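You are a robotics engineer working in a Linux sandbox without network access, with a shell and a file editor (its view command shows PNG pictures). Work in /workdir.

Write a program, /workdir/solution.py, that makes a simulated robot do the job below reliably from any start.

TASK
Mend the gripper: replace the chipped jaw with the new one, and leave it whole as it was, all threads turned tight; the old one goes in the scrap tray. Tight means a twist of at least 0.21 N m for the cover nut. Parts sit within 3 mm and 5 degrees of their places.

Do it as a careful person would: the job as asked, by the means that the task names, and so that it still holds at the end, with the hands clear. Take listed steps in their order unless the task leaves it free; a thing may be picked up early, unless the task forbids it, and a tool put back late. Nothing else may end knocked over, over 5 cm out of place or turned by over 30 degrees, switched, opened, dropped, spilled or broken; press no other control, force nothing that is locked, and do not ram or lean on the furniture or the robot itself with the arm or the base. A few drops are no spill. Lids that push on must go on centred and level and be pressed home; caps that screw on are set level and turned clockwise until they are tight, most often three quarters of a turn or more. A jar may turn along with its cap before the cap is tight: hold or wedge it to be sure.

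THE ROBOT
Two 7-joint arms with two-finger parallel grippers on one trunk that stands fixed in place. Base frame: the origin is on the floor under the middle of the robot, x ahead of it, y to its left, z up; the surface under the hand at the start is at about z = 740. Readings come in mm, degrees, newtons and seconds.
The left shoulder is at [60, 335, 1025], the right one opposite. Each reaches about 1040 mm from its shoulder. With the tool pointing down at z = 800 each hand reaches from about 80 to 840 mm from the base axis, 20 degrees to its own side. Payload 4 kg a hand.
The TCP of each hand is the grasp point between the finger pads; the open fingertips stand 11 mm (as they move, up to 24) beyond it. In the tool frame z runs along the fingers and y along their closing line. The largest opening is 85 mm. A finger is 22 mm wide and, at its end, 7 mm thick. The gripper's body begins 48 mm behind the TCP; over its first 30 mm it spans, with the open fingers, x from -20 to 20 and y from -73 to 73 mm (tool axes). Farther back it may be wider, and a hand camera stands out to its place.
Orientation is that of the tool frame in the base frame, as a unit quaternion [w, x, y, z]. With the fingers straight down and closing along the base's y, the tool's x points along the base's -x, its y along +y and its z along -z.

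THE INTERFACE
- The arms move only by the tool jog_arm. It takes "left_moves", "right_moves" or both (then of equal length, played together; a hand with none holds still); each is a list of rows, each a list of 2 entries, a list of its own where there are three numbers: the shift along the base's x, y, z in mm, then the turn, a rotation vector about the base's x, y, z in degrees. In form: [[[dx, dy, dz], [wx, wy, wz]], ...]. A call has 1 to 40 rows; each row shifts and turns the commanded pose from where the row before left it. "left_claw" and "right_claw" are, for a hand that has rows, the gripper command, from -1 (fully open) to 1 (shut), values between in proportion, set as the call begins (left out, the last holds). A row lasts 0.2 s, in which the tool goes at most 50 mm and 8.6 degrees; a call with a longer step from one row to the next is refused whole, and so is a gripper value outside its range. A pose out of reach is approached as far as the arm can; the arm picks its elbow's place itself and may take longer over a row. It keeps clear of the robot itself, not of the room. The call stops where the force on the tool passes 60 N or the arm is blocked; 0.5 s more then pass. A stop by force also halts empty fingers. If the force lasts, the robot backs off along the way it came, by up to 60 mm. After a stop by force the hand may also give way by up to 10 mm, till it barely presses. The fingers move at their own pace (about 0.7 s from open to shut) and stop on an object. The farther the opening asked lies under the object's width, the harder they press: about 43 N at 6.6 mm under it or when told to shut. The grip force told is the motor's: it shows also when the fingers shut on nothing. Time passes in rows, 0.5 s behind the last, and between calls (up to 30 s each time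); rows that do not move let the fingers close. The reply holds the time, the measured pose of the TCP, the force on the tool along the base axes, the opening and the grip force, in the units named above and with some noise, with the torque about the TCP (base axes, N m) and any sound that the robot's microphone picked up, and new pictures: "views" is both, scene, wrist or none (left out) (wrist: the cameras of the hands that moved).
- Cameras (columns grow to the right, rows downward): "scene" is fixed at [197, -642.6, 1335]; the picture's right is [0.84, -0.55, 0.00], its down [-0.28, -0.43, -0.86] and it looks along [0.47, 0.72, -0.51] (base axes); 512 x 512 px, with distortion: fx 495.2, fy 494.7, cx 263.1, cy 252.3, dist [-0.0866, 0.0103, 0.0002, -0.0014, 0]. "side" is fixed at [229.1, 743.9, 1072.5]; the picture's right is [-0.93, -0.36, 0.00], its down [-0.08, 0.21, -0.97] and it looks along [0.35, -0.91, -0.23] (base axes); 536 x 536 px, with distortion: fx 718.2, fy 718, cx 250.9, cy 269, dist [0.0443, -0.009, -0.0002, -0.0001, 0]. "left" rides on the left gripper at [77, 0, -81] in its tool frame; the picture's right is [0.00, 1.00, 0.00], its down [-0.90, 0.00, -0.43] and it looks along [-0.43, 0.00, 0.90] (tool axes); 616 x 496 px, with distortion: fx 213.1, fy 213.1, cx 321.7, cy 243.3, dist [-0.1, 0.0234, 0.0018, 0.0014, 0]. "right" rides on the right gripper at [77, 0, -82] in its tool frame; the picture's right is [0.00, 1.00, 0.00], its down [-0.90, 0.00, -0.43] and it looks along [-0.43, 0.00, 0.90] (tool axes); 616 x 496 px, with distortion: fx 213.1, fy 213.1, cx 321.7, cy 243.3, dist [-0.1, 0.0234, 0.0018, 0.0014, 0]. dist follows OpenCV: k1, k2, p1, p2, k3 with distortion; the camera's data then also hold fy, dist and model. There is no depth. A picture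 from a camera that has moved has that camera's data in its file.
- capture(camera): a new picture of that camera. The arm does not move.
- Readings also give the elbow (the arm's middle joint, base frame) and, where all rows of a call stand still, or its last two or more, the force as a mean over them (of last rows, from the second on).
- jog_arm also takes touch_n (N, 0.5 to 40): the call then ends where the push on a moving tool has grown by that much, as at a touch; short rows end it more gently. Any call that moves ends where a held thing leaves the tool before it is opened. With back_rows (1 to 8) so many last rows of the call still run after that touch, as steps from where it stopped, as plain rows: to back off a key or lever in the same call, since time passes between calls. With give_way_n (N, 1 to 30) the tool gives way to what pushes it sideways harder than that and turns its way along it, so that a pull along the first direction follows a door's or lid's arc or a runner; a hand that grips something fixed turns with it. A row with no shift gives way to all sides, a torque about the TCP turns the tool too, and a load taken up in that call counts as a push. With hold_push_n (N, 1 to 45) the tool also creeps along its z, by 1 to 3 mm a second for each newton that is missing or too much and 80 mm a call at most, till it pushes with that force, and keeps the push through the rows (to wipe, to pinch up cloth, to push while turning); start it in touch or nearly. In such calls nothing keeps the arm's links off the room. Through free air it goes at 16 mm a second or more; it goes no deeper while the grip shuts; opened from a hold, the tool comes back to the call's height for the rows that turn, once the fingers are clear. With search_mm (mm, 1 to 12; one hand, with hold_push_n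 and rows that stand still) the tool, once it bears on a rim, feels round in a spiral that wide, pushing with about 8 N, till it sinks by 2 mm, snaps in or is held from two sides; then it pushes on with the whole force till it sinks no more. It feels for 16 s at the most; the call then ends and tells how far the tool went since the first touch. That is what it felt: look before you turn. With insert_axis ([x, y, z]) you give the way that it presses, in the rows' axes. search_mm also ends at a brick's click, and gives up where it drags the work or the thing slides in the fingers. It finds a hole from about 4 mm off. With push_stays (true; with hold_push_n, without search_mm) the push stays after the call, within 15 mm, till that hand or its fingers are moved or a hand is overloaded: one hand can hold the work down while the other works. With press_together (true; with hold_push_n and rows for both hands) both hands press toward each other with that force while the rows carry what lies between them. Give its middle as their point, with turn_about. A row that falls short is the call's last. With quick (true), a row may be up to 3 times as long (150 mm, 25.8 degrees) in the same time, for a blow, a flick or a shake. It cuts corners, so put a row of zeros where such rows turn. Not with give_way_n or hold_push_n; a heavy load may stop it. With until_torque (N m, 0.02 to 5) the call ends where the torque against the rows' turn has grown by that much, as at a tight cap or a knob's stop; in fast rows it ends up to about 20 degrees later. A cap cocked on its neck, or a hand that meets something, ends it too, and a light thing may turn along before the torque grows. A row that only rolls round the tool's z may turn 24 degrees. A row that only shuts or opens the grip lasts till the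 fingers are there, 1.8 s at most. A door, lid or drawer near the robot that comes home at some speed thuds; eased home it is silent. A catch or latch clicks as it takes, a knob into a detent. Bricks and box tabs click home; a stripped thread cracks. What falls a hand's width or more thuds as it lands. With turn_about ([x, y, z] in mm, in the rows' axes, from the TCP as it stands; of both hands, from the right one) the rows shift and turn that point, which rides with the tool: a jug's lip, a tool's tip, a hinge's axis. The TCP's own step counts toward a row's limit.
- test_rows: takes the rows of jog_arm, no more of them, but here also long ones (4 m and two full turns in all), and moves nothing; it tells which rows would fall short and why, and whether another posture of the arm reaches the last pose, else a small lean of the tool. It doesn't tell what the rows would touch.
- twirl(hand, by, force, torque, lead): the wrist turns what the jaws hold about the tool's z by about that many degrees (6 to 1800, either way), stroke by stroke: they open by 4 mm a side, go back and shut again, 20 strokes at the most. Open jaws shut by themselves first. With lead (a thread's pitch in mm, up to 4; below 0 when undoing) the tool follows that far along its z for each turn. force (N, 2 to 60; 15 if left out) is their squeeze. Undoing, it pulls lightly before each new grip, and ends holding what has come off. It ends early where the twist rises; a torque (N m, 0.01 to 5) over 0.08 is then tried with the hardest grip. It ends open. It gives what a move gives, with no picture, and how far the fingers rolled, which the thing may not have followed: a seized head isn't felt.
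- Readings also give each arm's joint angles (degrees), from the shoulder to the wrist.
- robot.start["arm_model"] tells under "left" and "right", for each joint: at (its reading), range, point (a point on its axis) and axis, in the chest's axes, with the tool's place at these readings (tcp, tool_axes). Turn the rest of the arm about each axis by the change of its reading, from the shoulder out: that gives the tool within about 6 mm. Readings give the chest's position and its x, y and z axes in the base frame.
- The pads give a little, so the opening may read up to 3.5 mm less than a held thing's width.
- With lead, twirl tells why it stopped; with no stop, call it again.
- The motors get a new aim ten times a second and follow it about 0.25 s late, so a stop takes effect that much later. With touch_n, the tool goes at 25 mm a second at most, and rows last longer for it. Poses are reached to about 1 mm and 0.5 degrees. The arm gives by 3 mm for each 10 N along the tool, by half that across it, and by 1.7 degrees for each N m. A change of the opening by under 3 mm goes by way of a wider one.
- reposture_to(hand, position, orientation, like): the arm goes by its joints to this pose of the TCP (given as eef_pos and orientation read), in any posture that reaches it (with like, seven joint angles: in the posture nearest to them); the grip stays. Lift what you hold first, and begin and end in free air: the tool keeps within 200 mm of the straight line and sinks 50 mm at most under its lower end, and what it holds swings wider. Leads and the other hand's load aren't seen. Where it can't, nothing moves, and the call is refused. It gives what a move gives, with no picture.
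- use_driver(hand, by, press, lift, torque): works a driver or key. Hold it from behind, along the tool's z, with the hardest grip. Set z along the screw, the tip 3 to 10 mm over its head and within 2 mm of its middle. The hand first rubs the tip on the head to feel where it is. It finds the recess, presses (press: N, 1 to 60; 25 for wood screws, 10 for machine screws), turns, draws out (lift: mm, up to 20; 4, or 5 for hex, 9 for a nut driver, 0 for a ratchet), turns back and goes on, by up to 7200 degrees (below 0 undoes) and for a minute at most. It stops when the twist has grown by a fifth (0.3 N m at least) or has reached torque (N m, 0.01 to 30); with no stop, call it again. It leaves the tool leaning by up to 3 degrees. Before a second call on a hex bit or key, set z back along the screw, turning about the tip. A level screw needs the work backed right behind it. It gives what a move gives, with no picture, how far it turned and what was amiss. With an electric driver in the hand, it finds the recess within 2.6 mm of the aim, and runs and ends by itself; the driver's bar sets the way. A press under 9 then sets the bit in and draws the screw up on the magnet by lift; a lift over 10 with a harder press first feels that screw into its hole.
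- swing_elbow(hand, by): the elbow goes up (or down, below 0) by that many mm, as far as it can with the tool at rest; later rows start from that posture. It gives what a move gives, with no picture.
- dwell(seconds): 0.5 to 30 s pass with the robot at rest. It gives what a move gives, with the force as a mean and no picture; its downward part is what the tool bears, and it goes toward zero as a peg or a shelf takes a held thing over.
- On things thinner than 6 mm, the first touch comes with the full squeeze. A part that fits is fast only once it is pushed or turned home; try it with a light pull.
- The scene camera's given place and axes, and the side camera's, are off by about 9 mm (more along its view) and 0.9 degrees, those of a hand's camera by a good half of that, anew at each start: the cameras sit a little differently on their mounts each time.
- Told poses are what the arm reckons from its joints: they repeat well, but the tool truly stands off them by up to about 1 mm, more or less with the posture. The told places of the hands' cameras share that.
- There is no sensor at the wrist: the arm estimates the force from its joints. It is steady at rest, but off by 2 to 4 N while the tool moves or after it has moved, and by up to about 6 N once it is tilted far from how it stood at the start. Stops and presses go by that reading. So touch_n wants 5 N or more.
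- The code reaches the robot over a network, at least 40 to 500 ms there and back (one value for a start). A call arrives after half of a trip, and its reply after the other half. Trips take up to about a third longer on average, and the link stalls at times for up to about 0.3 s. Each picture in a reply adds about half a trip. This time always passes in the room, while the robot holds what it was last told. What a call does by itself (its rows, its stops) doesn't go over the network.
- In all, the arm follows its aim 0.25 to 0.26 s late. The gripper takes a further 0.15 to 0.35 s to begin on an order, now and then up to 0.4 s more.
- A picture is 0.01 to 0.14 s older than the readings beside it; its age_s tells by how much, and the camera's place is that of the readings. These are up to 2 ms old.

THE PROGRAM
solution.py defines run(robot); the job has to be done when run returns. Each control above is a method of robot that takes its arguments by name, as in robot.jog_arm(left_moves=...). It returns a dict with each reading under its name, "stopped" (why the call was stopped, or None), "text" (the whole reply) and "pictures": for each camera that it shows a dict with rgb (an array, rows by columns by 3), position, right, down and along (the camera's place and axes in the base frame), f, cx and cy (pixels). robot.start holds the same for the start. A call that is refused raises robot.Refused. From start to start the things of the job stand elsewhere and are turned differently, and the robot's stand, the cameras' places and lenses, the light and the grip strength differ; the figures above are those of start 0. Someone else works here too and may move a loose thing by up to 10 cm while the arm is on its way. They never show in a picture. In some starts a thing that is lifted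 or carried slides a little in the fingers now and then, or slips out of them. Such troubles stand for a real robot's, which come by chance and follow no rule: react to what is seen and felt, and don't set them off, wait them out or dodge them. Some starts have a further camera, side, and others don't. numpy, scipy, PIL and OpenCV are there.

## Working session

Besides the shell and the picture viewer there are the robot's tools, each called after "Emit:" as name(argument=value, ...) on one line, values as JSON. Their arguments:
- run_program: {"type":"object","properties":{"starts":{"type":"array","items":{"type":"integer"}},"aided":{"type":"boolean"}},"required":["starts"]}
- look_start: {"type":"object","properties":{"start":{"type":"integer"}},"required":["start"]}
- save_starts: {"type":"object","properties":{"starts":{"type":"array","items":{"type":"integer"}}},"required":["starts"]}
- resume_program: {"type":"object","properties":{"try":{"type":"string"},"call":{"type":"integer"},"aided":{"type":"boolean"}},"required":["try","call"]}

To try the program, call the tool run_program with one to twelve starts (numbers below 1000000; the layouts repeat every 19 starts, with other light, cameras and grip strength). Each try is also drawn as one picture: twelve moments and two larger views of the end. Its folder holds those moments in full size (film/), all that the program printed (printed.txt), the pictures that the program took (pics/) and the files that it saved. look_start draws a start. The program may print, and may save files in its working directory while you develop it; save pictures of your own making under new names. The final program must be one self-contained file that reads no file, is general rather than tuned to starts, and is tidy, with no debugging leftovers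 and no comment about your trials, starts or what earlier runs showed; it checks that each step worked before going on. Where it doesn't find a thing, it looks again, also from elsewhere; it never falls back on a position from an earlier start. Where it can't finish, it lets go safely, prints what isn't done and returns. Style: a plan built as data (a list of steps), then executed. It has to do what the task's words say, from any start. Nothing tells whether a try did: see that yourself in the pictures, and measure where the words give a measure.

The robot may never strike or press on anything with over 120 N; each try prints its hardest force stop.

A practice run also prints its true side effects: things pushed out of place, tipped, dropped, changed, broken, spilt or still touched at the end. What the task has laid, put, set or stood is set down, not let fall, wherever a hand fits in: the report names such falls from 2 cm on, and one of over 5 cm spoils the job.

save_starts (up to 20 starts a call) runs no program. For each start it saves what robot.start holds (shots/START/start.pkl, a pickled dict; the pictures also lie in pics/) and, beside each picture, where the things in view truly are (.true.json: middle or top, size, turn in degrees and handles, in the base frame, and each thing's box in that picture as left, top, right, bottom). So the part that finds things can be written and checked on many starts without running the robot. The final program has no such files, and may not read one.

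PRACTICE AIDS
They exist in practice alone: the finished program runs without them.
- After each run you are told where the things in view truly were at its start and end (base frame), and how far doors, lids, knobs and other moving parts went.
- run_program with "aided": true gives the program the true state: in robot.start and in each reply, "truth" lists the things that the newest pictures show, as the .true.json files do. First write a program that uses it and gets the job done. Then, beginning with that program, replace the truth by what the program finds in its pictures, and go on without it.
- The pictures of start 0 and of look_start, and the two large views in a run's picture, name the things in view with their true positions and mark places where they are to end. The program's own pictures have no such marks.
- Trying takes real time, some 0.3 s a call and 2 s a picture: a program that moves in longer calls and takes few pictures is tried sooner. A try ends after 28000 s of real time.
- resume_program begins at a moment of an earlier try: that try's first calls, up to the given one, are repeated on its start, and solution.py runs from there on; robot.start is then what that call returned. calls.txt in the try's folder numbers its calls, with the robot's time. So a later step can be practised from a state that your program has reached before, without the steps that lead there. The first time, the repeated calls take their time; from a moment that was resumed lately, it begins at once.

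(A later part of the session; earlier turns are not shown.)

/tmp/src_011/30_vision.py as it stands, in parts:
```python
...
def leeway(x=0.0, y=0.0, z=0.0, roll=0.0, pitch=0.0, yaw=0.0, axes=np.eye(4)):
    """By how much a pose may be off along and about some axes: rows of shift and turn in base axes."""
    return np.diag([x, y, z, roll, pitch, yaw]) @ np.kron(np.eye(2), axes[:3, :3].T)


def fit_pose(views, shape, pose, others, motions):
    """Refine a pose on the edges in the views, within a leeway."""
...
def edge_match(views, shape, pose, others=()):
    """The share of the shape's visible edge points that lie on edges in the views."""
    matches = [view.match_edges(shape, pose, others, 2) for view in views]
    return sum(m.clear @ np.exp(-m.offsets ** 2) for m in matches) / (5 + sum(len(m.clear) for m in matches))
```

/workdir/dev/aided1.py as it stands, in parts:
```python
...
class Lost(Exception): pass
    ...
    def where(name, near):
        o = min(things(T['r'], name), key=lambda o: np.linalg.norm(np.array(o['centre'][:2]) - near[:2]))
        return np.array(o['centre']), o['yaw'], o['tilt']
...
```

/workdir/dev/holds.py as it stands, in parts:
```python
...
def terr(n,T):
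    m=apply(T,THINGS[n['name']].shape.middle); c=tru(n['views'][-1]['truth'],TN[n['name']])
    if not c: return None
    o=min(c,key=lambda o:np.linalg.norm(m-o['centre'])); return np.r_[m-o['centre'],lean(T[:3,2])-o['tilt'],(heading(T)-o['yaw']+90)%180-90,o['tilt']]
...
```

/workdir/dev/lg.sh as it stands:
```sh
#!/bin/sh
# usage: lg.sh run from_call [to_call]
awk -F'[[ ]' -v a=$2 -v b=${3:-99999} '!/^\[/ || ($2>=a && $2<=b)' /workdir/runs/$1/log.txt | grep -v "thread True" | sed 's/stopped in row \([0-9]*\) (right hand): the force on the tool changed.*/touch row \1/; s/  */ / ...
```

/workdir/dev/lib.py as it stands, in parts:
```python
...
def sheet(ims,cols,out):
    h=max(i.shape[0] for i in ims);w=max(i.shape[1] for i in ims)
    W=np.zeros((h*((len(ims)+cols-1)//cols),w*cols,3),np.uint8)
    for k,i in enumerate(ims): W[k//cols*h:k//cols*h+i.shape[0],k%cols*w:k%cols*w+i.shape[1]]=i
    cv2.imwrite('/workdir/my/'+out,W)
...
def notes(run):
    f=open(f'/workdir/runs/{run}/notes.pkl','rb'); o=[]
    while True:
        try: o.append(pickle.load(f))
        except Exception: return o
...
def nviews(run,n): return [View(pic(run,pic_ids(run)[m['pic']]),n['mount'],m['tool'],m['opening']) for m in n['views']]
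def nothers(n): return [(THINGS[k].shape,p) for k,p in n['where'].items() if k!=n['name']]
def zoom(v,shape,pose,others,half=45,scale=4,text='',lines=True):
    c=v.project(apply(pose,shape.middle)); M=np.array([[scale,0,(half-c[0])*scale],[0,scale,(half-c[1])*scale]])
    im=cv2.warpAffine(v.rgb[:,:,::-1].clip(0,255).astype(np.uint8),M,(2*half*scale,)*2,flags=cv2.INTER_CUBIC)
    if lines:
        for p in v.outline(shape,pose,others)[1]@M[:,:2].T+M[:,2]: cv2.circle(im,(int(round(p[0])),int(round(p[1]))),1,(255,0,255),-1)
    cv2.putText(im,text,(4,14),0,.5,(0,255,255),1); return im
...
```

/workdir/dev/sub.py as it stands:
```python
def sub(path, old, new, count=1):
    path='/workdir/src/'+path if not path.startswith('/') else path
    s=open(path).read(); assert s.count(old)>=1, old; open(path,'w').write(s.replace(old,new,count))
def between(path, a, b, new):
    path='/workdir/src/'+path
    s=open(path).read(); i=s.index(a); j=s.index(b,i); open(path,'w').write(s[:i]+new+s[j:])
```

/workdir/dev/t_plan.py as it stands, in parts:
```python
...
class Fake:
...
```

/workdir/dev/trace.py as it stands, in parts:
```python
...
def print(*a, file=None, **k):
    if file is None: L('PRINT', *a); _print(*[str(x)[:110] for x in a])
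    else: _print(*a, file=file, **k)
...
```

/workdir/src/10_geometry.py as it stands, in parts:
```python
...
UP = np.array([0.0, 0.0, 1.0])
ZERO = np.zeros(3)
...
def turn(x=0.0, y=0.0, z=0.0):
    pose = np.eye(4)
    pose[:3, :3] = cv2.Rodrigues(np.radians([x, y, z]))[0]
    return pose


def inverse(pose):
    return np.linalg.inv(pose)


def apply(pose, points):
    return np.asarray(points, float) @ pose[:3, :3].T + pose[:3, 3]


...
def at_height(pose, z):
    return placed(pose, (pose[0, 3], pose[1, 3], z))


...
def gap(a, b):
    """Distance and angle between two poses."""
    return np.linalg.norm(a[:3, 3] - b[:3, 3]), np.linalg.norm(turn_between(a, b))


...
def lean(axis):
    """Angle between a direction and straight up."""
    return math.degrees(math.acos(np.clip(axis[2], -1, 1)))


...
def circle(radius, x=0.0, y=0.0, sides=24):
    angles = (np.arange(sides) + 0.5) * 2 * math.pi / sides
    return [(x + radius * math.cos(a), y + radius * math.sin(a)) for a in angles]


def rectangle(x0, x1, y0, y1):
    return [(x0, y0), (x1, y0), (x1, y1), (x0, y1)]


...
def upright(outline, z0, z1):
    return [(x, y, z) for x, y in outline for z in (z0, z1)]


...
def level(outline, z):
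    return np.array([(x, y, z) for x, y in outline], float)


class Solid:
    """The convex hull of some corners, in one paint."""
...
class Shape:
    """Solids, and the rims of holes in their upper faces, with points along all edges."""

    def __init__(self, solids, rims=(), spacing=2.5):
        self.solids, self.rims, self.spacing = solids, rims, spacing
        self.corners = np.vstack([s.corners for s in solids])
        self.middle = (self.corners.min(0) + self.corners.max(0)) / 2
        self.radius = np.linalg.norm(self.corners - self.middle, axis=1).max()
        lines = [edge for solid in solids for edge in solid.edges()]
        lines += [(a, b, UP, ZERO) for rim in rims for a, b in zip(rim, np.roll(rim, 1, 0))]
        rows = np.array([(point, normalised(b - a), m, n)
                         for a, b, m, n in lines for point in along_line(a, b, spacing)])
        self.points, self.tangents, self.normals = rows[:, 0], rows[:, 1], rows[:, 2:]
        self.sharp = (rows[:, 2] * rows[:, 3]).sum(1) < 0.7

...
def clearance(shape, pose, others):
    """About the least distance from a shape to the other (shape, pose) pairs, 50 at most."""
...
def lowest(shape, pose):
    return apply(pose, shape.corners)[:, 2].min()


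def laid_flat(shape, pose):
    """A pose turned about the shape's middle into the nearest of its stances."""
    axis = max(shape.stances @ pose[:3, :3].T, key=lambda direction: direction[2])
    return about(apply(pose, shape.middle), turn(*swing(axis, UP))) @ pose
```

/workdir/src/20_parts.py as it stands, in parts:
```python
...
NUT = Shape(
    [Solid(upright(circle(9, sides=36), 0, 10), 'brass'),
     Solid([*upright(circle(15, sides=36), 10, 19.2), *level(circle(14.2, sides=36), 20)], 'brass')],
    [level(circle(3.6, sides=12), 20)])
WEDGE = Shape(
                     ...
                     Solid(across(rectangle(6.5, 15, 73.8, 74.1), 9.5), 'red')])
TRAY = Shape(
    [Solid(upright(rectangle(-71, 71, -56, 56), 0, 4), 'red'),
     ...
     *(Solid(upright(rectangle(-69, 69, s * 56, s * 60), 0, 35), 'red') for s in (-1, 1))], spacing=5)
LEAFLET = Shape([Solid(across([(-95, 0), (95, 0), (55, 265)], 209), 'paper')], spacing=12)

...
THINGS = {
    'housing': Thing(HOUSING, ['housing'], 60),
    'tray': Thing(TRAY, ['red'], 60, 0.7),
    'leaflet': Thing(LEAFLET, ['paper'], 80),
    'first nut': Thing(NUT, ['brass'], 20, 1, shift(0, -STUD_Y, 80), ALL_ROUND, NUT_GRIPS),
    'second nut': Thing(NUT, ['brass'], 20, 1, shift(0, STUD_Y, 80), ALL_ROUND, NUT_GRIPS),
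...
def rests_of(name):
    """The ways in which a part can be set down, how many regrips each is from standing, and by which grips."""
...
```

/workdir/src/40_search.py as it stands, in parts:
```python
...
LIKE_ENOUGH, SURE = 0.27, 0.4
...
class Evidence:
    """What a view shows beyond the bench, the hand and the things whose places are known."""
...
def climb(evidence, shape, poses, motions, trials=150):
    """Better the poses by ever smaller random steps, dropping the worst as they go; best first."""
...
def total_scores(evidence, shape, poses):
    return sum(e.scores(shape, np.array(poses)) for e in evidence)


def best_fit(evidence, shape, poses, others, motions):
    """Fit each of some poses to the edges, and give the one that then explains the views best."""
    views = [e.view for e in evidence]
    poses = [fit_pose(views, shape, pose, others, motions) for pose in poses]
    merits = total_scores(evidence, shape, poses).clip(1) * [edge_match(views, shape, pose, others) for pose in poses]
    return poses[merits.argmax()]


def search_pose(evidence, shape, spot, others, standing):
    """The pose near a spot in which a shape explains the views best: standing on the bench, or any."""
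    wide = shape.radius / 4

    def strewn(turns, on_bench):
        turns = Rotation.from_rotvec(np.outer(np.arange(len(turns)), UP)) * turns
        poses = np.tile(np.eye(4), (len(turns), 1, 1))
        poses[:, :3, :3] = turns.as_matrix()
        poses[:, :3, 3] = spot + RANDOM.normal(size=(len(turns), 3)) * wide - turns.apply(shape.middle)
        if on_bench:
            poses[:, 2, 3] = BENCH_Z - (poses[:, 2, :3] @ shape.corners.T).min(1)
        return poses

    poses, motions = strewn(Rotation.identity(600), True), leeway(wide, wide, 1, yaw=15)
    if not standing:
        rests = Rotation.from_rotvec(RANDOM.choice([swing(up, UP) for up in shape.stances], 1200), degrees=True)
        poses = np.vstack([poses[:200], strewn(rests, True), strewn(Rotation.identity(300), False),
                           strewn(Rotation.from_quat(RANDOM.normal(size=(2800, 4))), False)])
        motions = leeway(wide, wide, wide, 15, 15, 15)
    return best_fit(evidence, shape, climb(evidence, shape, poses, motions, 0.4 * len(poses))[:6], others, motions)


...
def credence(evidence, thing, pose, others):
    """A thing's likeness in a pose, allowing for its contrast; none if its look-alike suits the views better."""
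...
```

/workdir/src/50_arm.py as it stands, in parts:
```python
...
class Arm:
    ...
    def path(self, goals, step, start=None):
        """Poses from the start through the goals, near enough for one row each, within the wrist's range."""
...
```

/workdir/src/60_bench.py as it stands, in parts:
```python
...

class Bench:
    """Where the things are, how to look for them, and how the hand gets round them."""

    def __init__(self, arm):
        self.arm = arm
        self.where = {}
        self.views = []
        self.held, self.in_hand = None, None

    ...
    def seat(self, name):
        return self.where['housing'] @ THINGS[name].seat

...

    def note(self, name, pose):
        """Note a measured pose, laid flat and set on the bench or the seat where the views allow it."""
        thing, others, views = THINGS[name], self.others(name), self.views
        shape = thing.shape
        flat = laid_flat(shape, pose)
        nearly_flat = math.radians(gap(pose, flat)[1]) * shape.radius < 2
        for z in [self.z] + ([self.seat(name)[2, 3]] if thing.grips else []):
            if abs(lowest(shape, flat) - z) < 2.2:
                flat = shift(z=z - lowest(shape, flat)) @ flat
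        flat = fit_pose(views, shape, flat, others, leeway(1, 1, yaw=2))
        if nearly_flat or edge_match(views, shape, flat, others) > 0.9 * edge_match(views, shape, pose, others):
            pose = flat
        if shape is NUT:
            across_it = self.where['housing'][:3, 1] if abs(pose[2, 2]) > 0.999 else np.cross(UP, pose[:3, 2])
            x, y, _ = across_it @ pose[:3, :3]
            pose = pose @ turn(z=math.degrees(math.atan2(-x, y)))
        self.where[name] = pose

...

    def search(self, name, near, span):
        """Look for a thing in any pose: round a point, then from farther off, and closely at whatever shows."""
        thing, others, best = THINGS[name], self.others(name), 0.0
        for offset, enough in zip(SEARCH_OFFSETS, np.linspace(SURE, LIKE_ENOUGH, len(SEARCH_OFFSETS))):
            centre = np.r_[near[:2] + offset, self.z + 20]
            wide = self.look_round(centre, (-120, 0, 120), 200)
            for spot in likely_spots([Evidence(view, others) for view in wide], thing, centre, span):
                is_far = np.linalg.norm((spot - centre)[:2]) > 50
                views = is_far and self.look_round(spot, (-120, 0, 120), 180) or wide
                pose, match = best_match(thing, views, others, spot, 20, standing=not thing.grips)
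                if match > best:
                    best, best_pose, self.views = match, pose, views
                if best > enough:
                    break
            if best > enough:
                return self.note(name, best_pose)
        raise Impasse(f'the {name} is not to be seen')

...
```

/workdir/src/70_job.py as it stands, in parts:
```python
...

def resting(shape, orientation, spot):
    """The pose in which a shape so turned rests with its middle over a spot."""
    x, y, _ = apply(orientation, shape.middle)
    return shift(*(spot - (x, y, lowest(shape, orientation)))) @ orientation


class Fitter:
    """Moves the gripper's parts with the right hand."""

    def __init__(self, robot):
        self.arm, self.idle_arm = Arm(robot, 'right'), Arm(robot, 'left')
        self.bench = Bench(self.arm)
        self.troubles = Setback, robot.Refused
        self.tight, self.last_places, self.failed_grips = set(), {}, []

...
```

Emit:
run_program(starts=[1,5,7], aided=true)

```text
start 1: the program ran to its end; ended at 1689 s after 787 calls; force stops 0; side effects: gr jaw old was dropped, not set down; picture: runs/012_start1/film.png
truly, at the start (base frame, mm): gripper jaw middle [590.0, -65.0, 829.0], turned 90.0 degrees; new jaw middle [468.0, -182.0, 777.0], turned 83.0 degrees; gripper cover middle [590.0, -100.0, 824.0], turned -90.0 degrees; cover nut middle [546.0, -100.0, 830.0], turned -90.0 degrees; cover nut middle [634.0, -100.0, 830.0], turned -90.0 degrees; chipped jaw middle [590.0, -135.0, 829.0], turned -90.0 degrees; scrap top [610.0, 200.0, 744.0], turned -90.0 degrees; scrap tray middle [610.0, 200.0, 757.0], turned -90.0 degrees
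truly, at the end (base frame, mm): gripper jaw middle [590.0, -65.0, 829.0], turned 90.0 degrees; new jaw middle [590.0, -134.0, 829.0], turned -90.0 degrees; drive wedge middle [590.0, -100.0, 802.0], turned -90.0 degrees; gripper cover middle [591.0, -100.0, 824.0], turned -90.0 degrees; cover nut middle [470.0, -40.0, 750.0], turned 51.0 degrees; cover nut middle [634.0, -100.0, 830.0], turned 148.0 degrees; chipped jaw middle [642.0, 161.0, 755.0], turned 7.0 degrees; scrap top [625.0, 192.0, 744.0], turned -84.0 degrees
Setback: the first nut slipped out of the fingers.
Setback: the cover slipped out of the fingers.
Setback: the chipped jaw slipped out of the fingers.
Setback: the new jaw slipped out of the fingers.
Setback: the second nut slipped out of the fingers.
Setback: the first nut slipped out of the fingers.
Setback: the first nut does not go down into its place.
Setback: the first nut does not go down into its place.
Not done: screw the first cover nut tight; see that the chipped jaw is still in the tray

start 5: the program ran to its end; ended at 1685 s after 646 calls; force stops 0; side effects: gr cover was dropped, not set down; gr jaw old was dropped, not set down; gr nut1 was dropped, not set down; picture: runs/012_start5/film.png
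truly, at the start (base frame, mm): gripper jaw middle [690.0, -165.0, 829.0], turned 90.0 degrees; new jaw middle [585.0, -99.0, 777.0], turned 7.0 degrees; gripper cover middle [690.0, -200.0, 824.0], turned -90.0 degrees; cover nut middle [646.0, -200.0, 830.0], turned -90.0 degrees; cover nut middle [734.0, -200.0, 830.0], turned -90.0 degrees; chipped jaw middle [690.0, -235.0, 829.0], turned -90.0 degrees; scrap top [710.0, 100.0, 744.0], turned -90.0 degrees; scrap tray middle [710.0, 100.0, 757.0], turned -90.0 degrees
truly, at the end (base frame, mm): gripper jaw middle [690.0, -165.0, 829.0], turned 90.0 degrees; new jaw middle [690.0, -235.0, 829.0], turned -90.0 degrees; gripper cover middle [689.0, -200.0, 824.0], turned -90.0 degrees; cover nut middle [646.0, -200.0, 830.0], turned -115.0 degrees; cover nut middle [734.0, -200.0, 830.0], turned -98.0 degrees; chipped jaw middle [700.0, 78.0, 768.0], turned 40.0 degrees; scrap top [710.0, 100.0, 744.0], turned -90.0 degrees
Setback: the hand finds no way to take the wedge.
Setback: the chipped jaw slipped out of the fingers.
Setback: the cover slipped out of the fingers.
Setback: the second nut slipped out of the fingers.
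Setback: the first nut slipped out of the fingers.
The gripper is mended.

start 7: the program ran to its end; ended at 1918 s after 849 calls; force stops 0; side effects: gr wedge was dropped, not set down; gr nut1 was dropped, not set down; gr jaw old was dropped, not set down; picture: runs/012_start7/film.png
truly, at the start (base frame, mm): gripper jaw middle [590.0, -165.0, 829.0], turned 90.0 degrees; new jaw middle [379.0, -314.0, 777.0], turned 108.0 degrees; gripper cover middle [590.0, -200.0, 824.0], turned -90.0 degrees; cover nut middle [546.0, -200.0, 830.0], turned -90.0 degrees; cover nut middle [634.0, -200.0, 830.0], turned -90.0 degrees; chipped jaw middle [590.0, -235.0, 829.0], turned -90.0 degrees; scrap top [610.0, 100.0, 744.0], turned -90.0 degrees; scrap tray middle [610.0, 100.0, 757.0], turned -90.0 degrees; leaflet middle [842.0, -122.0, 873.0], turned -85.0 degrees
truly, at the end (base frame, mm): gripper jaw middle [590.0, -165.0, 829.0], turned 90.0 degrees; new jaw middle [590.0, -235.0, 829.0], turned -90.0 degrees; drive wedge middle [590.0, -200.0, 802.0], turned 90.0 degrees; gripper cover middle [590.0, -199.0, 824.0], turned -90.0 degrees; cover nut middle [466.0, -142.0, 753.0], turned -56.0 degrees; cover nut middle [634.0, -200.0, 830.0], turned -143.0 degrees; chipped jaw middle [613.0, 102.0, 755.0], turned 116.0 degrees; scrap top [610.0, 100.0, 744.0], turned -90.0 degrees
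Setback: the second nut slipped out of the fingers.
Setback: the wedge slipped out of the fingers.
Setback: the chipped jaw slipped out of the fingers.
Setback: the new jaw slipped out of the fingers.
Setback: the fingers did not get hold of the new jaw.
Setback: the wedge slipped out of the fingers.
Setback: the second nut slipped out of the fingers.
Setback: the second nut does not go down into its place.
Setback: the second nut is no longer where it was.
Setback: the first nut does not go down into its place.
Setback: the first nut does not go down into its place.
Not done: screw the first cover nut tight; see that the chipped jaw is still in the tray
```

```bash
cd /workdir; dev/lg.sh 012_start1 660 790 | grep -v likeness | cut -c1-165 | head -60
```

```text
[665] hold was [-15.2 -0. 22.1] h-0.0 l110.0 ERR [-0.4 1.7 3.2] yaw 92.0 tilt 90 w 30.1
[665] hold now [-15.4 0. 20.7] h-0.0 l98.4 ERR [-0.5 1.7 2.5] yaw 91.8 tilt 90
[667] hold was [-15.4 0. 20.7] h-0.0 l98.4 ERR [-3.9 0.7 1.1] yaw -57.1 tilt 147 w 30.1
[667] hold now [-17. 0.2 24.3] h0.0 l98.4 ERR [-4. 0.6 -2.9] yaw -57.1 tilt 147
[669] jog_arm ['touch_n'] [427.7, -19.1, 776.6] F [1.7, -0.6, -0.2] T [0.01, 0.28, -0.01] w 30.1 | touch row 8
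[669] LOWERED first nut True [0.1 0.1 0.1]
[675] LOCATED first nut [429.8 -21.4 743.2] h-6.2 l47.5 ERR [-0.9 -1.1 -0.1] yaw -54.2 tilt 180
[676] WAY first nut bench grip [-11.7 0. 26.7] h180.0 l135.0 29 goal [449.7 -79.5 739.8] h-6.2 l0.0 [(3, 134), (45, 140)]
[683] hold was [10.7 0. 26.9] h180.0 l135.0 ERR [-1.7 0.6 0.3] yaw -54.3 tilt 180 w 30.1
[683] hold now [ 7.1 -0.1 34.9] h-180.0 l158.3 ERR [-1.7 0.5 -5.5] yaw -54.6 tilt 180
[686] hold was [ 7.1 -0.1 34.9] h-180.0 l158.3 ERR [ 1.5 0.2 -6. ] yaw -57.3 tilt 156 w 30.1
[686] hold now [ 7.1 -0.1 34.9] h-180.0 l158.3 ERR [ 1.5 0.2 -6. ] yaw -57.3 tilt 156
[688] jog_arm ['touch_n'] [445.1, -78.2, 773.0] F [1.4, 0.0, -2.1] T [-0.12, 0.22, -0.04] w 30.1 | touch row 9
[688] LOWERED first nut True [ 1.8 0.5 -1.8]
[694] LOCATED first nut [448.2 -80.4 736.2] h-90.3 l0.0 ERR [ 1.2 -1.4 -3.8] yaw -139.3 tilt 180
[695] WAY first nut seat grip [-0. 0. 34.1] h120.0 l180.0 29 goal [545.7 -99.3 825.8] h-90.3 l0.0 [(0, -4), (0, 4)]
[702] hold was [ 0.5 0. 33.8] h120.0 l180.0 ERR [-1.7 -0.6 -3.6] yaw -139.3 tilt 180 w 30.1
[702] hold now [ 0.5 0.2 41.7] h120.0 l180.0 ERR [ -1.6 -0.8 -11.5] yaw -139.3 tilt 180
[705] hold was [ 0.5 0.2 41.7] h120.0 l180.0 ERR [ -1. 0.2 -12.2] yaw -140.2 tilt 180 w 30.1
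[705] hold now [ 0.5 0.2 41.7] h120.0 l180.0 ERR [ -1. 0.2 -12.2] yaw -140.2 tilt 180
[705] realign housing [ 590.5 -100.1 739.8] h-90.2 l0.0
[707] LOWERED first nut True [-0.1 -0.3 -6.5]
[709] thread False 5.4 [2.8, 0.8, -2.8] 30.1
[711] hold was [ 0.5 0.2 41.7] h120.0 l180.0 ERR [ -0.6 2. -12. ] yaw -139.9 tilt 180 w 30.1
[711] hold now [ 0.5 0.2 41.7] h120.0 l180.0 ERR [ -0.6 2. -12. ] yaw -139.9 tilt 180
[711] realign housing [ 590.3 -100.4 739.8] h-90.1 l0.0
[713] LOWERED first nut True [ 0.4 0.2 -6. ]
[715] thread False 5.6 [2.2, 1.1, -2.4] 30.1
[717] hold was [ 0.5 0.2 41.7] h120.0 l180.0 ERR [ -0. 2.1 -11.7] yaw -140.1 tilt 180 w 30.1
[717] hold now [ 0.5 0.2 41.7] h120.0 l180.0 ERR [ -0. 2.1 -11.7] yaw -140.1 tilt 180
[717] realign housing [ 590. -100.4 739.8] h-90.0 l0.0
[719] LOWERED first nut True [ 0.4 -0. -5.8]
[721] thread False 5.2 [2.0, 0.2, -1.8] 30.1
[723] hold was [ 0.5 0.2 41.7] h120.0 l180.0 ERR [ -0.4 1.4 -11.9] yaw -140.0 tilt 180 w 30.1
[723] hold now [ 0.5 0.2 41.7] h120.0 l180.0 ERR [ -0.4 1.4 -11.9] yaw -140.0 tilt 180
[723] realign housing [ 590.4 -100.3 739.8] h-90.0 l0.0
[725] LOWERED first nut True [ 0.1 -0.4 -5.5]
[727] thread False 5.5 [2.9, 1.5, -2.5] 30.1
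[728] PRINT Setback: the first nut does not go down into its place.
[731] hold was [ 0.5 0.2 41.7] h120.0 l180.0 ERR [ -0.6 2.3 -12.1] yaw -139.5 tilt 180 w 30.1
[731] hold now [ 0.5 0.2 41.7] h120.0 l180.0 ERR [ -0.6 2.3 -12.1] yaw -139.5 tilt 180
[734] hold was [ 0.5 0.2 41.7] h120.0 l180.0 ERR [ -1.3 -0.6 -12. ] yaw -140.2 tilt 180 w 30.1
[734] hold now [ 0.5 0.2 41.7] h120.0 l180.0 ERR [ -1.3 -0.6 -12. ] yaw -140.2 tilt 180
[736] LOWERED first nut True [ 0.3 -0.2 -6.1]
[742] LOCATED first nut [ 452.1 -140.2 731.3] h-90.0 l0.0 ERR [ 0.1 -0.2 -8.7] yaw -140.0 tilt 180
[743] WAY first nut seat grip [-0. 0. 34.1] h120.0 l180.0 29 goal [ 546.4 -100.3 825.8] h-90.0 l0.0 [(0, 4), (0, 4)]
[750] hold was [-0.1 0. 34.9] h120.0 l180.0 ERR [ 0.6 0.4 -8.5] yaw -140.2 tilt 180 w 30.1
[750] hold now [-0.1 0. 34.9] h120.0 l180.0 ERR [ 0.6 0.4 -8.5] yaw -140.2 tilt 180
[753] hold was [-0.1 0. 34.9] h120.0 l180.0 ERR [ 0.7 0.6 -8.8] yaw -140.8 tilt 180 w 30.1
[753] hold now [-0.1 0. 34.9] h120.0 l180.0 ERR [ 0.7 0.6 -8.8] yaw -140.8 tilt 180
[753] realign housing [ 590.4 -100.1 739.8] h-90.2 l0.0
[755] LOWERED first nut True [-0.6 -0.1 -5.3]
[757] thread False 4.7 [2.9, 0.3, -2.6] 30.1
[759] hold was [-0.1 0. 34.9] h120.0 l180.0 ERR [ 0.5 -0.2 -9. ] yaw -140.4 tilt 180 w 30.1
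[759] hold now [-0.1 0. 34.9] h120.0 l180.0 ERR [ 0.5 -0.2 -9. ] yaw -140.4 tilt 180
[759] realign housing [ 590.1 -100.6 739.8] h-90.0 l0.0
[761] LOWERED first nut True [ 0.2 0.3 -4.4]
[763] thread False 5.4 [1.4, 0.7, -2.6] 30.1
[765] hold was [-0.1 0. 34.9] h120.0 l180.0 ERR [ 0.2 0. -8.8] yaw -141.1 tilt 180 w 30.1
[765] hold now [-0.1 0. 34.9] h120.0 l180.0 ERR [ 0.2 0. -8.8] yaw -141.1 tilt 180
```

```bash
cd /workdir && cat > dev/brief.sh <<'E'
#!/bin/sh
# brief log: only what is located, ways, setbacks; truth tilt
/workdir/dev/lg.sh "$@" | grep -E "LOCATED|WAY|PRINT|INJECT|SEARCH|credence|LOWERED.*False|test_rows" | sed 's/grip \[[^]]*\] //; s/ yaw [-0-9.]*//; s/LOCATED/@/; s/PRINT Setback:/!!/' | cut -c1-130
E
chmod +x dev/brief.sh; dev/brief.sh 012_start1 625 668; echo; dev/brief.sh 012_start7 500 849 | head -50
```

```text
[626] credence 0.00 [148, 149] [ 544.8 -101.2 826.7] h-90.3 l0.2
[626] SEARCH first nut [448.5 -49.3 866.9]
[638] @ first nut [394.2 -21.4 767.6] h177.7 l169.6 ERR [-1. 0.5 7.8] tilt 0
[639] WAY first nut bench h180.0 l35.0 29 goal [445.1 -10.7 754.8] h27.7 l90.0 [(25, -45), (55, -103)]
[657] @ first nut [441.8 -10.7 759.4] h114.8 l103.4 ERR [-0.2 1.5 3.1] tilt 90
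[658] WAY first nut bench h-0.0 l110.0 29 goal [421.2 -18.7 747.5] h-5.2 l59.1 [(33, -103), (11, -46)]

[507] @ wedge [ 631.8 -358.1 740.1] h-109.4 l0.0 ERR [0.8 0.9 0.1] tilt 0
[508] WAY wedge seat h150.0 l180.0 14 goal [ 591. -199.1 774.1] h-90.2 l0.0 [(0, 43), (0, 45)]
[526] @ wedge [ 590.3 -199.1 774.1] h-90.4 l0.0 ERR [0.3 0.9 0.1] tilt 0
[530] @ cover [ 350.7 -179.1 740.1] h-90.3 l0.0 ERR [-0.3 0.9 0.1] tilt 0
[531] WAY cover seat h157.5 l180.0 26 goal [ 590.4 -199.3 812.1] h-90.2 l0.0 [(0, 39), (0, 53)]
[550] @ cover [ 590.8 -198.6 812.1] h-90.3 l0.0 ERR [0.8 0.4 0.1] tilt 0
[560] @ second nut [ 511.3 -419.4 740.1] h-90.3 l0.0 ERR [1.3 0.6 0.1] tilt 0
[561] WAY second nut seat h90.0 l180.0 29 goal [ 634.4 -199.3 826.1] h-90.3 l0.0 [(0, 10), (0, -14)]
[568] INJECT drop second nut 4 10
[572] !! the second nut slipped out of the fingers.
[577] @ second nut [ 519.8 -414.5 734.6] h-90.3 l0.0 ERR [ 0.8 1.5 -5.4] tilt 180
[578] WAY second nut seat h90.0 l180.0 29 goal [ 634.4 -199.3 826.1] h-90.3 l0.0 [(0, 9), (0, -14)]
[611] !! the second nut does not go down into its place.
[625] @ second nut [ 568.6 -339. 731.5] h-90.2 l0.0 ERR [ 0.6 0. -8.5] tilt 180
[626] WAY second nut seat h90.0 l180.0 29 goal [ 634.6 -200.1 826.1] h-90.2 l0.0 [(0, 0), (0, -13)]
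[628] !! the second nut is no longer where it was.
[633] credence 0.00 [162, 163] [ 627.5 -168. 833.7] h-102.4 l6.8
[633] SEARCH second nut [ 568.6 -339. 741.5]
[645] @ second nut [ 559.7 -425.1 760.1] h89.8 l180.0 ERR [ 0.7 -0.1 0.1] tilt 180
[646] WAY second nut bench h0.0 l55.0 29 goal [ 585.6 -371.2 755. ] h29.8 l90.0 [(55, 102), (35, 123)]
[664] @ second nut [ 583.5 -373.1 755. ] h120.3 l90.0 ERR [0.6 0.2 1. ] tilt 90
[665] WAY second nut bench h-0.0 l130.0 29 goal [ 630.6 -359.9 740.1] h90.3 l0.0 [(40, -53), (50, 94)]
[683] @ second nut [ 632.2 -358.9 740.1] h-90.2 l0.0 ERR [1.2 0.1 0.1] tilt 0
[684] WAY second nut seat h90.0 l180.0 29 goal [ 634.6 -200.1 826.1] h-90.2 l0.0 [(0, 2), (0, -13)]
[752] @ second nut [ 634.3 -199.4 820.1] h-90.1 l0.0 ERR [0.3 0.6 0.1] tilt 0
[756] @ first nut [ 453.9 -125.5 740.1] h-90.1 l0.0 ERR [ 2.9 2.5 -2.9] tilt 58
[757] WAY first nut seat h120.0 l180.0 29 goal [ 546.2 -199.1 826.1] h-90.1 l0.0 [(0, 2), (0, 14)]
[790] !! the first nut does not go down into its place.
[804] @ first nut [ 448.8 -200.4 740.1] h-90.0 l0.0 ERR [ 2.8 1.6 -2.9] tilt 58
[805] WAY first nut seat h120.0 l180.0 29 goal [ 546.4 -200. 826.1] h-90.0 l0.0 [(0, 11), (0, 14)]
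[838] !! the first nut does not go down into its place.
[849] PRINT Not done: screw the first cover nut tight; see that the chipped jaw is still in the tray
```

```bash
cd /workdir && cat > /tmp/t.py <<'E'
import sys; sys.path.insert(0,'/workdir/dev')
from holds import *
ims=[]
for run,ns in (('012_start1',(638,657,675,694)),('012_start7',(560,577,664,756))):
    ims+=[zoom(v,NUT,n['pose'],nothers(n),half=25,scale=5,text=f"{n['n']} t{terr(n,n['pose'])[5]}",lines=False) for n in notes(run) if n['n'] in ns and n['kind']=='locate' for v in nviews(run,n)]
sheet(ims,6,'a.png')
E
python /tmp/t.py
```

```text
(no output)
```

View /workdir/my/a.png

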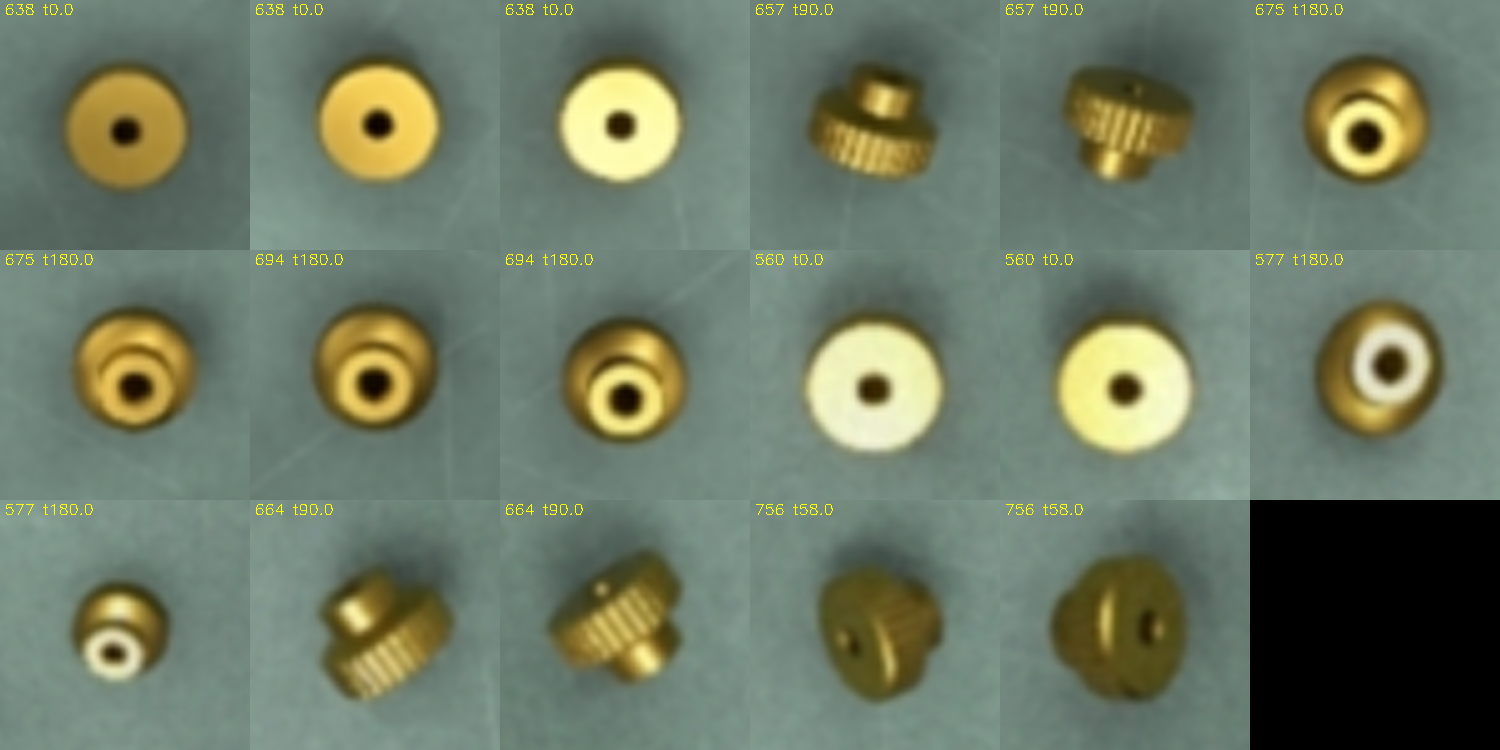

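```bash
cd /workdir && cat > /tmp/e7.py <<'E'
import sys; sys.path.insert(0,'/workdir/dev')
from sub import *
sub('10_geometry.py',"and the rims of holes in their upper faces,","and the rims of holes in their upper faces or the underside,")
sub('10_geometry.py',"[(a, b, UP, ZERO) for rim","[(a, b, UP if a[2] else -UP, ZERO) for rim")
sub('20_parts.py',"[level(circle(3.6, sides=12), 20)])","[level(circle(3.6, sides=12), z) for z in (0, 20)])")
between('60_bench.py',"    def note(","    def search(",'''    def floor_under(self, point):
        """The height of the bench under a point, or of the tray's floor."""
        if 'tray' in self.where and (abs(apply(inverse(self.where['tray']), point)[:2]) < TRAY_INSIDE).all():
            return self.z + TRAY_FLOOR
        return self.z

    def settled(self, name, pose, evidence):
        """The pose near a roughly measured one that suits the views best, of those that the thing can stay in."""
        thing, others, views = THINGS[name], self.others(name), [e.view for e in evidence]
        shape, sliding = thing.shape, leeway(2, 2, yaw=4)
        if not thing.grips:
            return fit_pose(views, shape, at_height(pose, self.z), others, sliding)
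        middle, poses, weights = apply(pose, shape.middle), [], []
        spot = np.r_[middle[:2], self.floor_under(middle)]
        if clearance(shape, pose, [(s, p) for s, p in others if s is not TRAY or spot[2] == self.z] + self.tray_walls()) < 5:
            flat = laid_flat(shape, pose)
            if abs(flat[2, 3] - self.seat(name)[2, 3]) < 2.2 and lean(flat[:3, 2]) < 1:
                flat = at_height(flat, self.seat(name)[2, 3])
            poses += [fit_pose(views, shape, flat, others, sliding), pose]
            weights += [0.9, 0.8 * (math.radians(gap(pose, flat)[1]) * shape.radius > 2)]
        if not poses or lowest(shape, pose) < spot[2] + 25:
            for rest in rests_of(name):
                turned = [resting(shape, turn(z=angle) @ rest.orientation, spot) for angle in range(0, 360, 10)]
                poses.append(best_fit(evidence, shape, climb(evidence, shape, turned, 3 * sliding, 100)[:2], others, sliding))
                weights.append(1)
        DEBUG[:] = poses, merits(evidence, shape, poses, others) * weights
        return poses[np.argmax(merits(evidence, shape, poses, others) * weights)]

    def tray_walls(self):
        return [(TRAY_WALLS, self.where['tray'])] if 'tray' in self.where else []

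    def note(self, name, pose):
        """Note a measured pose. A nut is round, so its y axis is taken level, or like the housing's."""
        if THINGS[name].shape is NUT:
            across_it = self.where['housing'][:3, 1] if abs(pose[2, 2]) > 0.999 else np.cross(UP, pose[:3, 2])
            x, y, _ = across_it @ pose[:3, :3]
            pose = pose @ turn(z=math.degrees(math.atan2(-x, y)))
        self.where[name] = pose

    def recognise(self, name, guesses, enough=SURE):
        """Tell whether the last views show a thing near one of some poses, and note where."""
        if not self.views:
            return False
        thing, others = THINGS[name], self.others(name)
        evidence = [Evidence(view, others) for view in self.views]
        motions = leeway(3, 3, 2, 3, 3, 5) if thing.grips else leeway(3, 3, yaw=5)
        climbed = climb(evidence, thing.shape, guesses, 2 * motions)[0]
        pose = self.settled(name, best_fit(evidence, thing.shape, [*guesses, climbed], others, motions), evidence)
        if credence(evidence, thing, pose, others) < enough:
            return False
        self.note(name, pose)
        return True

''')
sub('60_bench.py',"class Bench:","DEBUG = []\nclass Bench:")
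between('20_parts.py',"TRAY = Shape(","LEAFLET =",'''TRAY_INSIDE, TRAY_FLOOR = (71, 56), 4.0
TRAY_WALLS = Shape(
    [Solid(upright(outline, 0, 35), 'red') for s in (-1, 1)
     for outline in (rectangle(s * 71, s * 75, -54, 54), rectangle(-69, 69, s * 56, s * 60))], spacing=5)
TRAY = Shape([Solid(upright(rectangle(-71, 71, -56, 56), 0, TRAY_FLOOR), 'red'), *TRAY_WALLS.solids], spacing=5)
''')
between('40_search.py',"def best_fit","def search_pose",'''def merits(evidence, shape, poses, others):
    views = [e.view for e in evidence]
    return total_scores(evidence, shape, poses).clip(1) * [edge_match(views, shape, pose, others) for pose in poses]


def best_fit(evidence, shape, poses, others, motions):
    """Fit each of some poses to the edges, and give the one that then explains the views best."""
    poses = [fit_pose([e.view for e in evidence], shape, pose, others, motions) for pose in poses]
    return poses[merits(evidence, shape, poses, others).argmax()]


''')
s=open('/workdir/src/70_job.py').read(); a=s.index('def resting'); b=s.index('class Fitter')
open('/workdir/src/70_job.py','w').write(s[:a]+s[b:])
sub('10_geometry.py','def laid_flat',s[a:b]+'def laid_flat')
E
python /tmp/e7.py; cat > dev/t_settle.py <<'E'
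import sys; sys.path.insert(0,'/workdir/dev')
from t_plan import *
def one(a):
    run,n=a
    f=Fitter(Fake(run)); b=f.bench; b.where=dict(n['where']); b.views=nviews(run,n); k=n['name']
    if run<'012': b.where.pop('leaflet',0)
    ev=[Evidence(v,b.others(k)) for v in b.views]; t=time.time()
    p=b.settled(k,n['pose'],ev); e=terr(n,p); P,M=DEBUG
    good=[m for q,m in zip(P,M) if abs(terr(n,q)[3])<6 and np.abs(terr(n,q)[:3]).max()<5+3*('nut' not in k)]; bad=[(m,round(lean(q[:3,2]))) for q,m in zip(P,M) if abs(terr(n,q)[3])>=6]
    return (round(float(max(good,default=0)/max(bad,default=(1,))[0]),2),k,run,n['n'],'tilt',int(e[5]),'rival',max(bad,default=(0,0))[1],e[:4].round(1).tolist(),round(float(credence(ev,THINGS[k],p,b.others(k))),2),round(time.time()-t,1))
if __name__=='__main__':
    runs=[os.path.basename(d) for r in sys.argv[1:] for d in sorted(glob.glob(f'/workdir/runs/{r}_*'))]
    A=[(run,n) for run in runs for n in notes(run) if n['kind']=='locate' and n['name']!='tray' and terr(n,n['pose']) is not None and np.abs(terr(n,n['pose'])[:3]).max()<25]
    A=[a for i,a in enumerate(A) if terr(a[1],a[1]['pose'])[5]>2 or lean(a[1]['pose'][:3,2])>2 or i%9==0]
    R=sorted(Pool(2).map(one,A,1)); print(len(R),'mean t',np.mean([r[-1] for r in R]),'cred',np.percentile([r[-2] for r in R],[0,10,50]))
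    for r in R[:25]: print(*r)
E
time python dev/t_settle.py 011 012
```

```text
74 mean t 1.5905405405405404 cred [0.45 0.54 0.65]
1.36 second nut 012_start7 206 tilt 90 rival 0 [0.6, 0.0, 1.0, 0.0] 0.58 2.0
1.44 second nut 012_start7 664 tilt 90 rival 59 [0.6, 0.3, 1.0, 0.0] 0.63 2.0
1.49 first nut 012_start1 129 tilt 90 rival 59 [0.5, 0.1, 0.8, 0.0] 0.63 2.1
1.49 first nut 012_start1 638 tilt 0 rival 59 [-0.0, 0.4, -0.2, 0.0] 0.7 3.2
1.49 first nut 012_start1 657 tilt 90 rival 0 [0.4, -0.1, 0.8, 0.0] 0.63 2.2
1.51 second nut 011_start15 344 tilt 0 rival 59 [0.6, 0.2, -0.4, 0.0] 0.68 2.1
1.53 second nut 012_start1 229 tilt 0 rival 59 [0.2, 0.4, -0.2, 0.0] 0.68 2.2
1.53 second nut 012_start7 560 tilt 0 rival 59 [1.4, 0.5, 0.1, 0.0] 0.68 2.1
1.56 second nut 011_start10 195 tilt 0 rival 59 [0.5, 0.2, -0.1, 0.0] 0.65 2.4
1.56 second nut 011_start16 183 tilt 0 rival 59 [-0.8, -1.3, -0.5, 0.0] 0.61 2.1
1.57 second nut 011_start14 183 tilt 0 rival 59 [-0.2, 0.8, -0.6, 0.0] 0.69 2.3
1.57 second nut 011_start6 249 tilt 0 rival 59 [0.9, 0.0, -0.1, 0.0] 0.68 2.1
1.57 second nut 011_start9 362 tilt 0 rival 59 [0.8, 0.9, 0.8, 0.0] 0.6 2.2
1.58 second nut 011_start4 189 tilt 90 rival 180 [-0.1, -1.3, 0.6, 0.0] 0.58 3.0
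1.59 cover 012_start5 409 tilt 8 rival 0 [-0.8, 0.3, -0.7, 0.5] 0.63 0.9
1.64 first nut 011_start3 101 tilt 0 rival 59 [-1.0, 0.2, -0.4, 0.0] 0.52 2.2
1.67 second nut 012_start1 517 tilt 90 rival 0 [0.1, 0.1, 0.8, 0.0] 0.64 2.1
1.73 first nut 012_start7 756 tilt 58 rival 0 [0.6, 1.1, -0.1, 1.1] 0.72 2.0
1.76 first nut 012_start7 804 tilt 58 rival 0 [0.7, 0.1, -0.1, 1.1] 0.7 2.0
2.05 second nut 011_start4 417 tilt 180 rival 59 [-0.4, -0.6, -0.4, -0.0] 0.65 2.1
2.11 second nut 011_start4 380 tilt 180 rival 59 [-0.3, -0.8, -0.4, 0.0] 0.66 2.1
2.13 second nut 011_start4 271 tilt 180 rival 59 [-0.1, -0.1, -0.4, -0.0] 0.66 2.1
2.16 new jaw 012_start1 376 tilt 71 rival 92 [0.9, -0.1, 0.3, 0.2] 0.7 0.3
2.17 chipped jaw 012_start5 645 tilt 99 rival 113 [-0.7, -0.1, -0.6, 0.8] 0.54 1.8
2.17 second nut 011_start4 325 tilt 180 rival 59 [0.4, -1.2, -0.4, 0.0] 0.65 2.2
real	1m25.128s
user	2m42.922s
sys	0m4.073s
```

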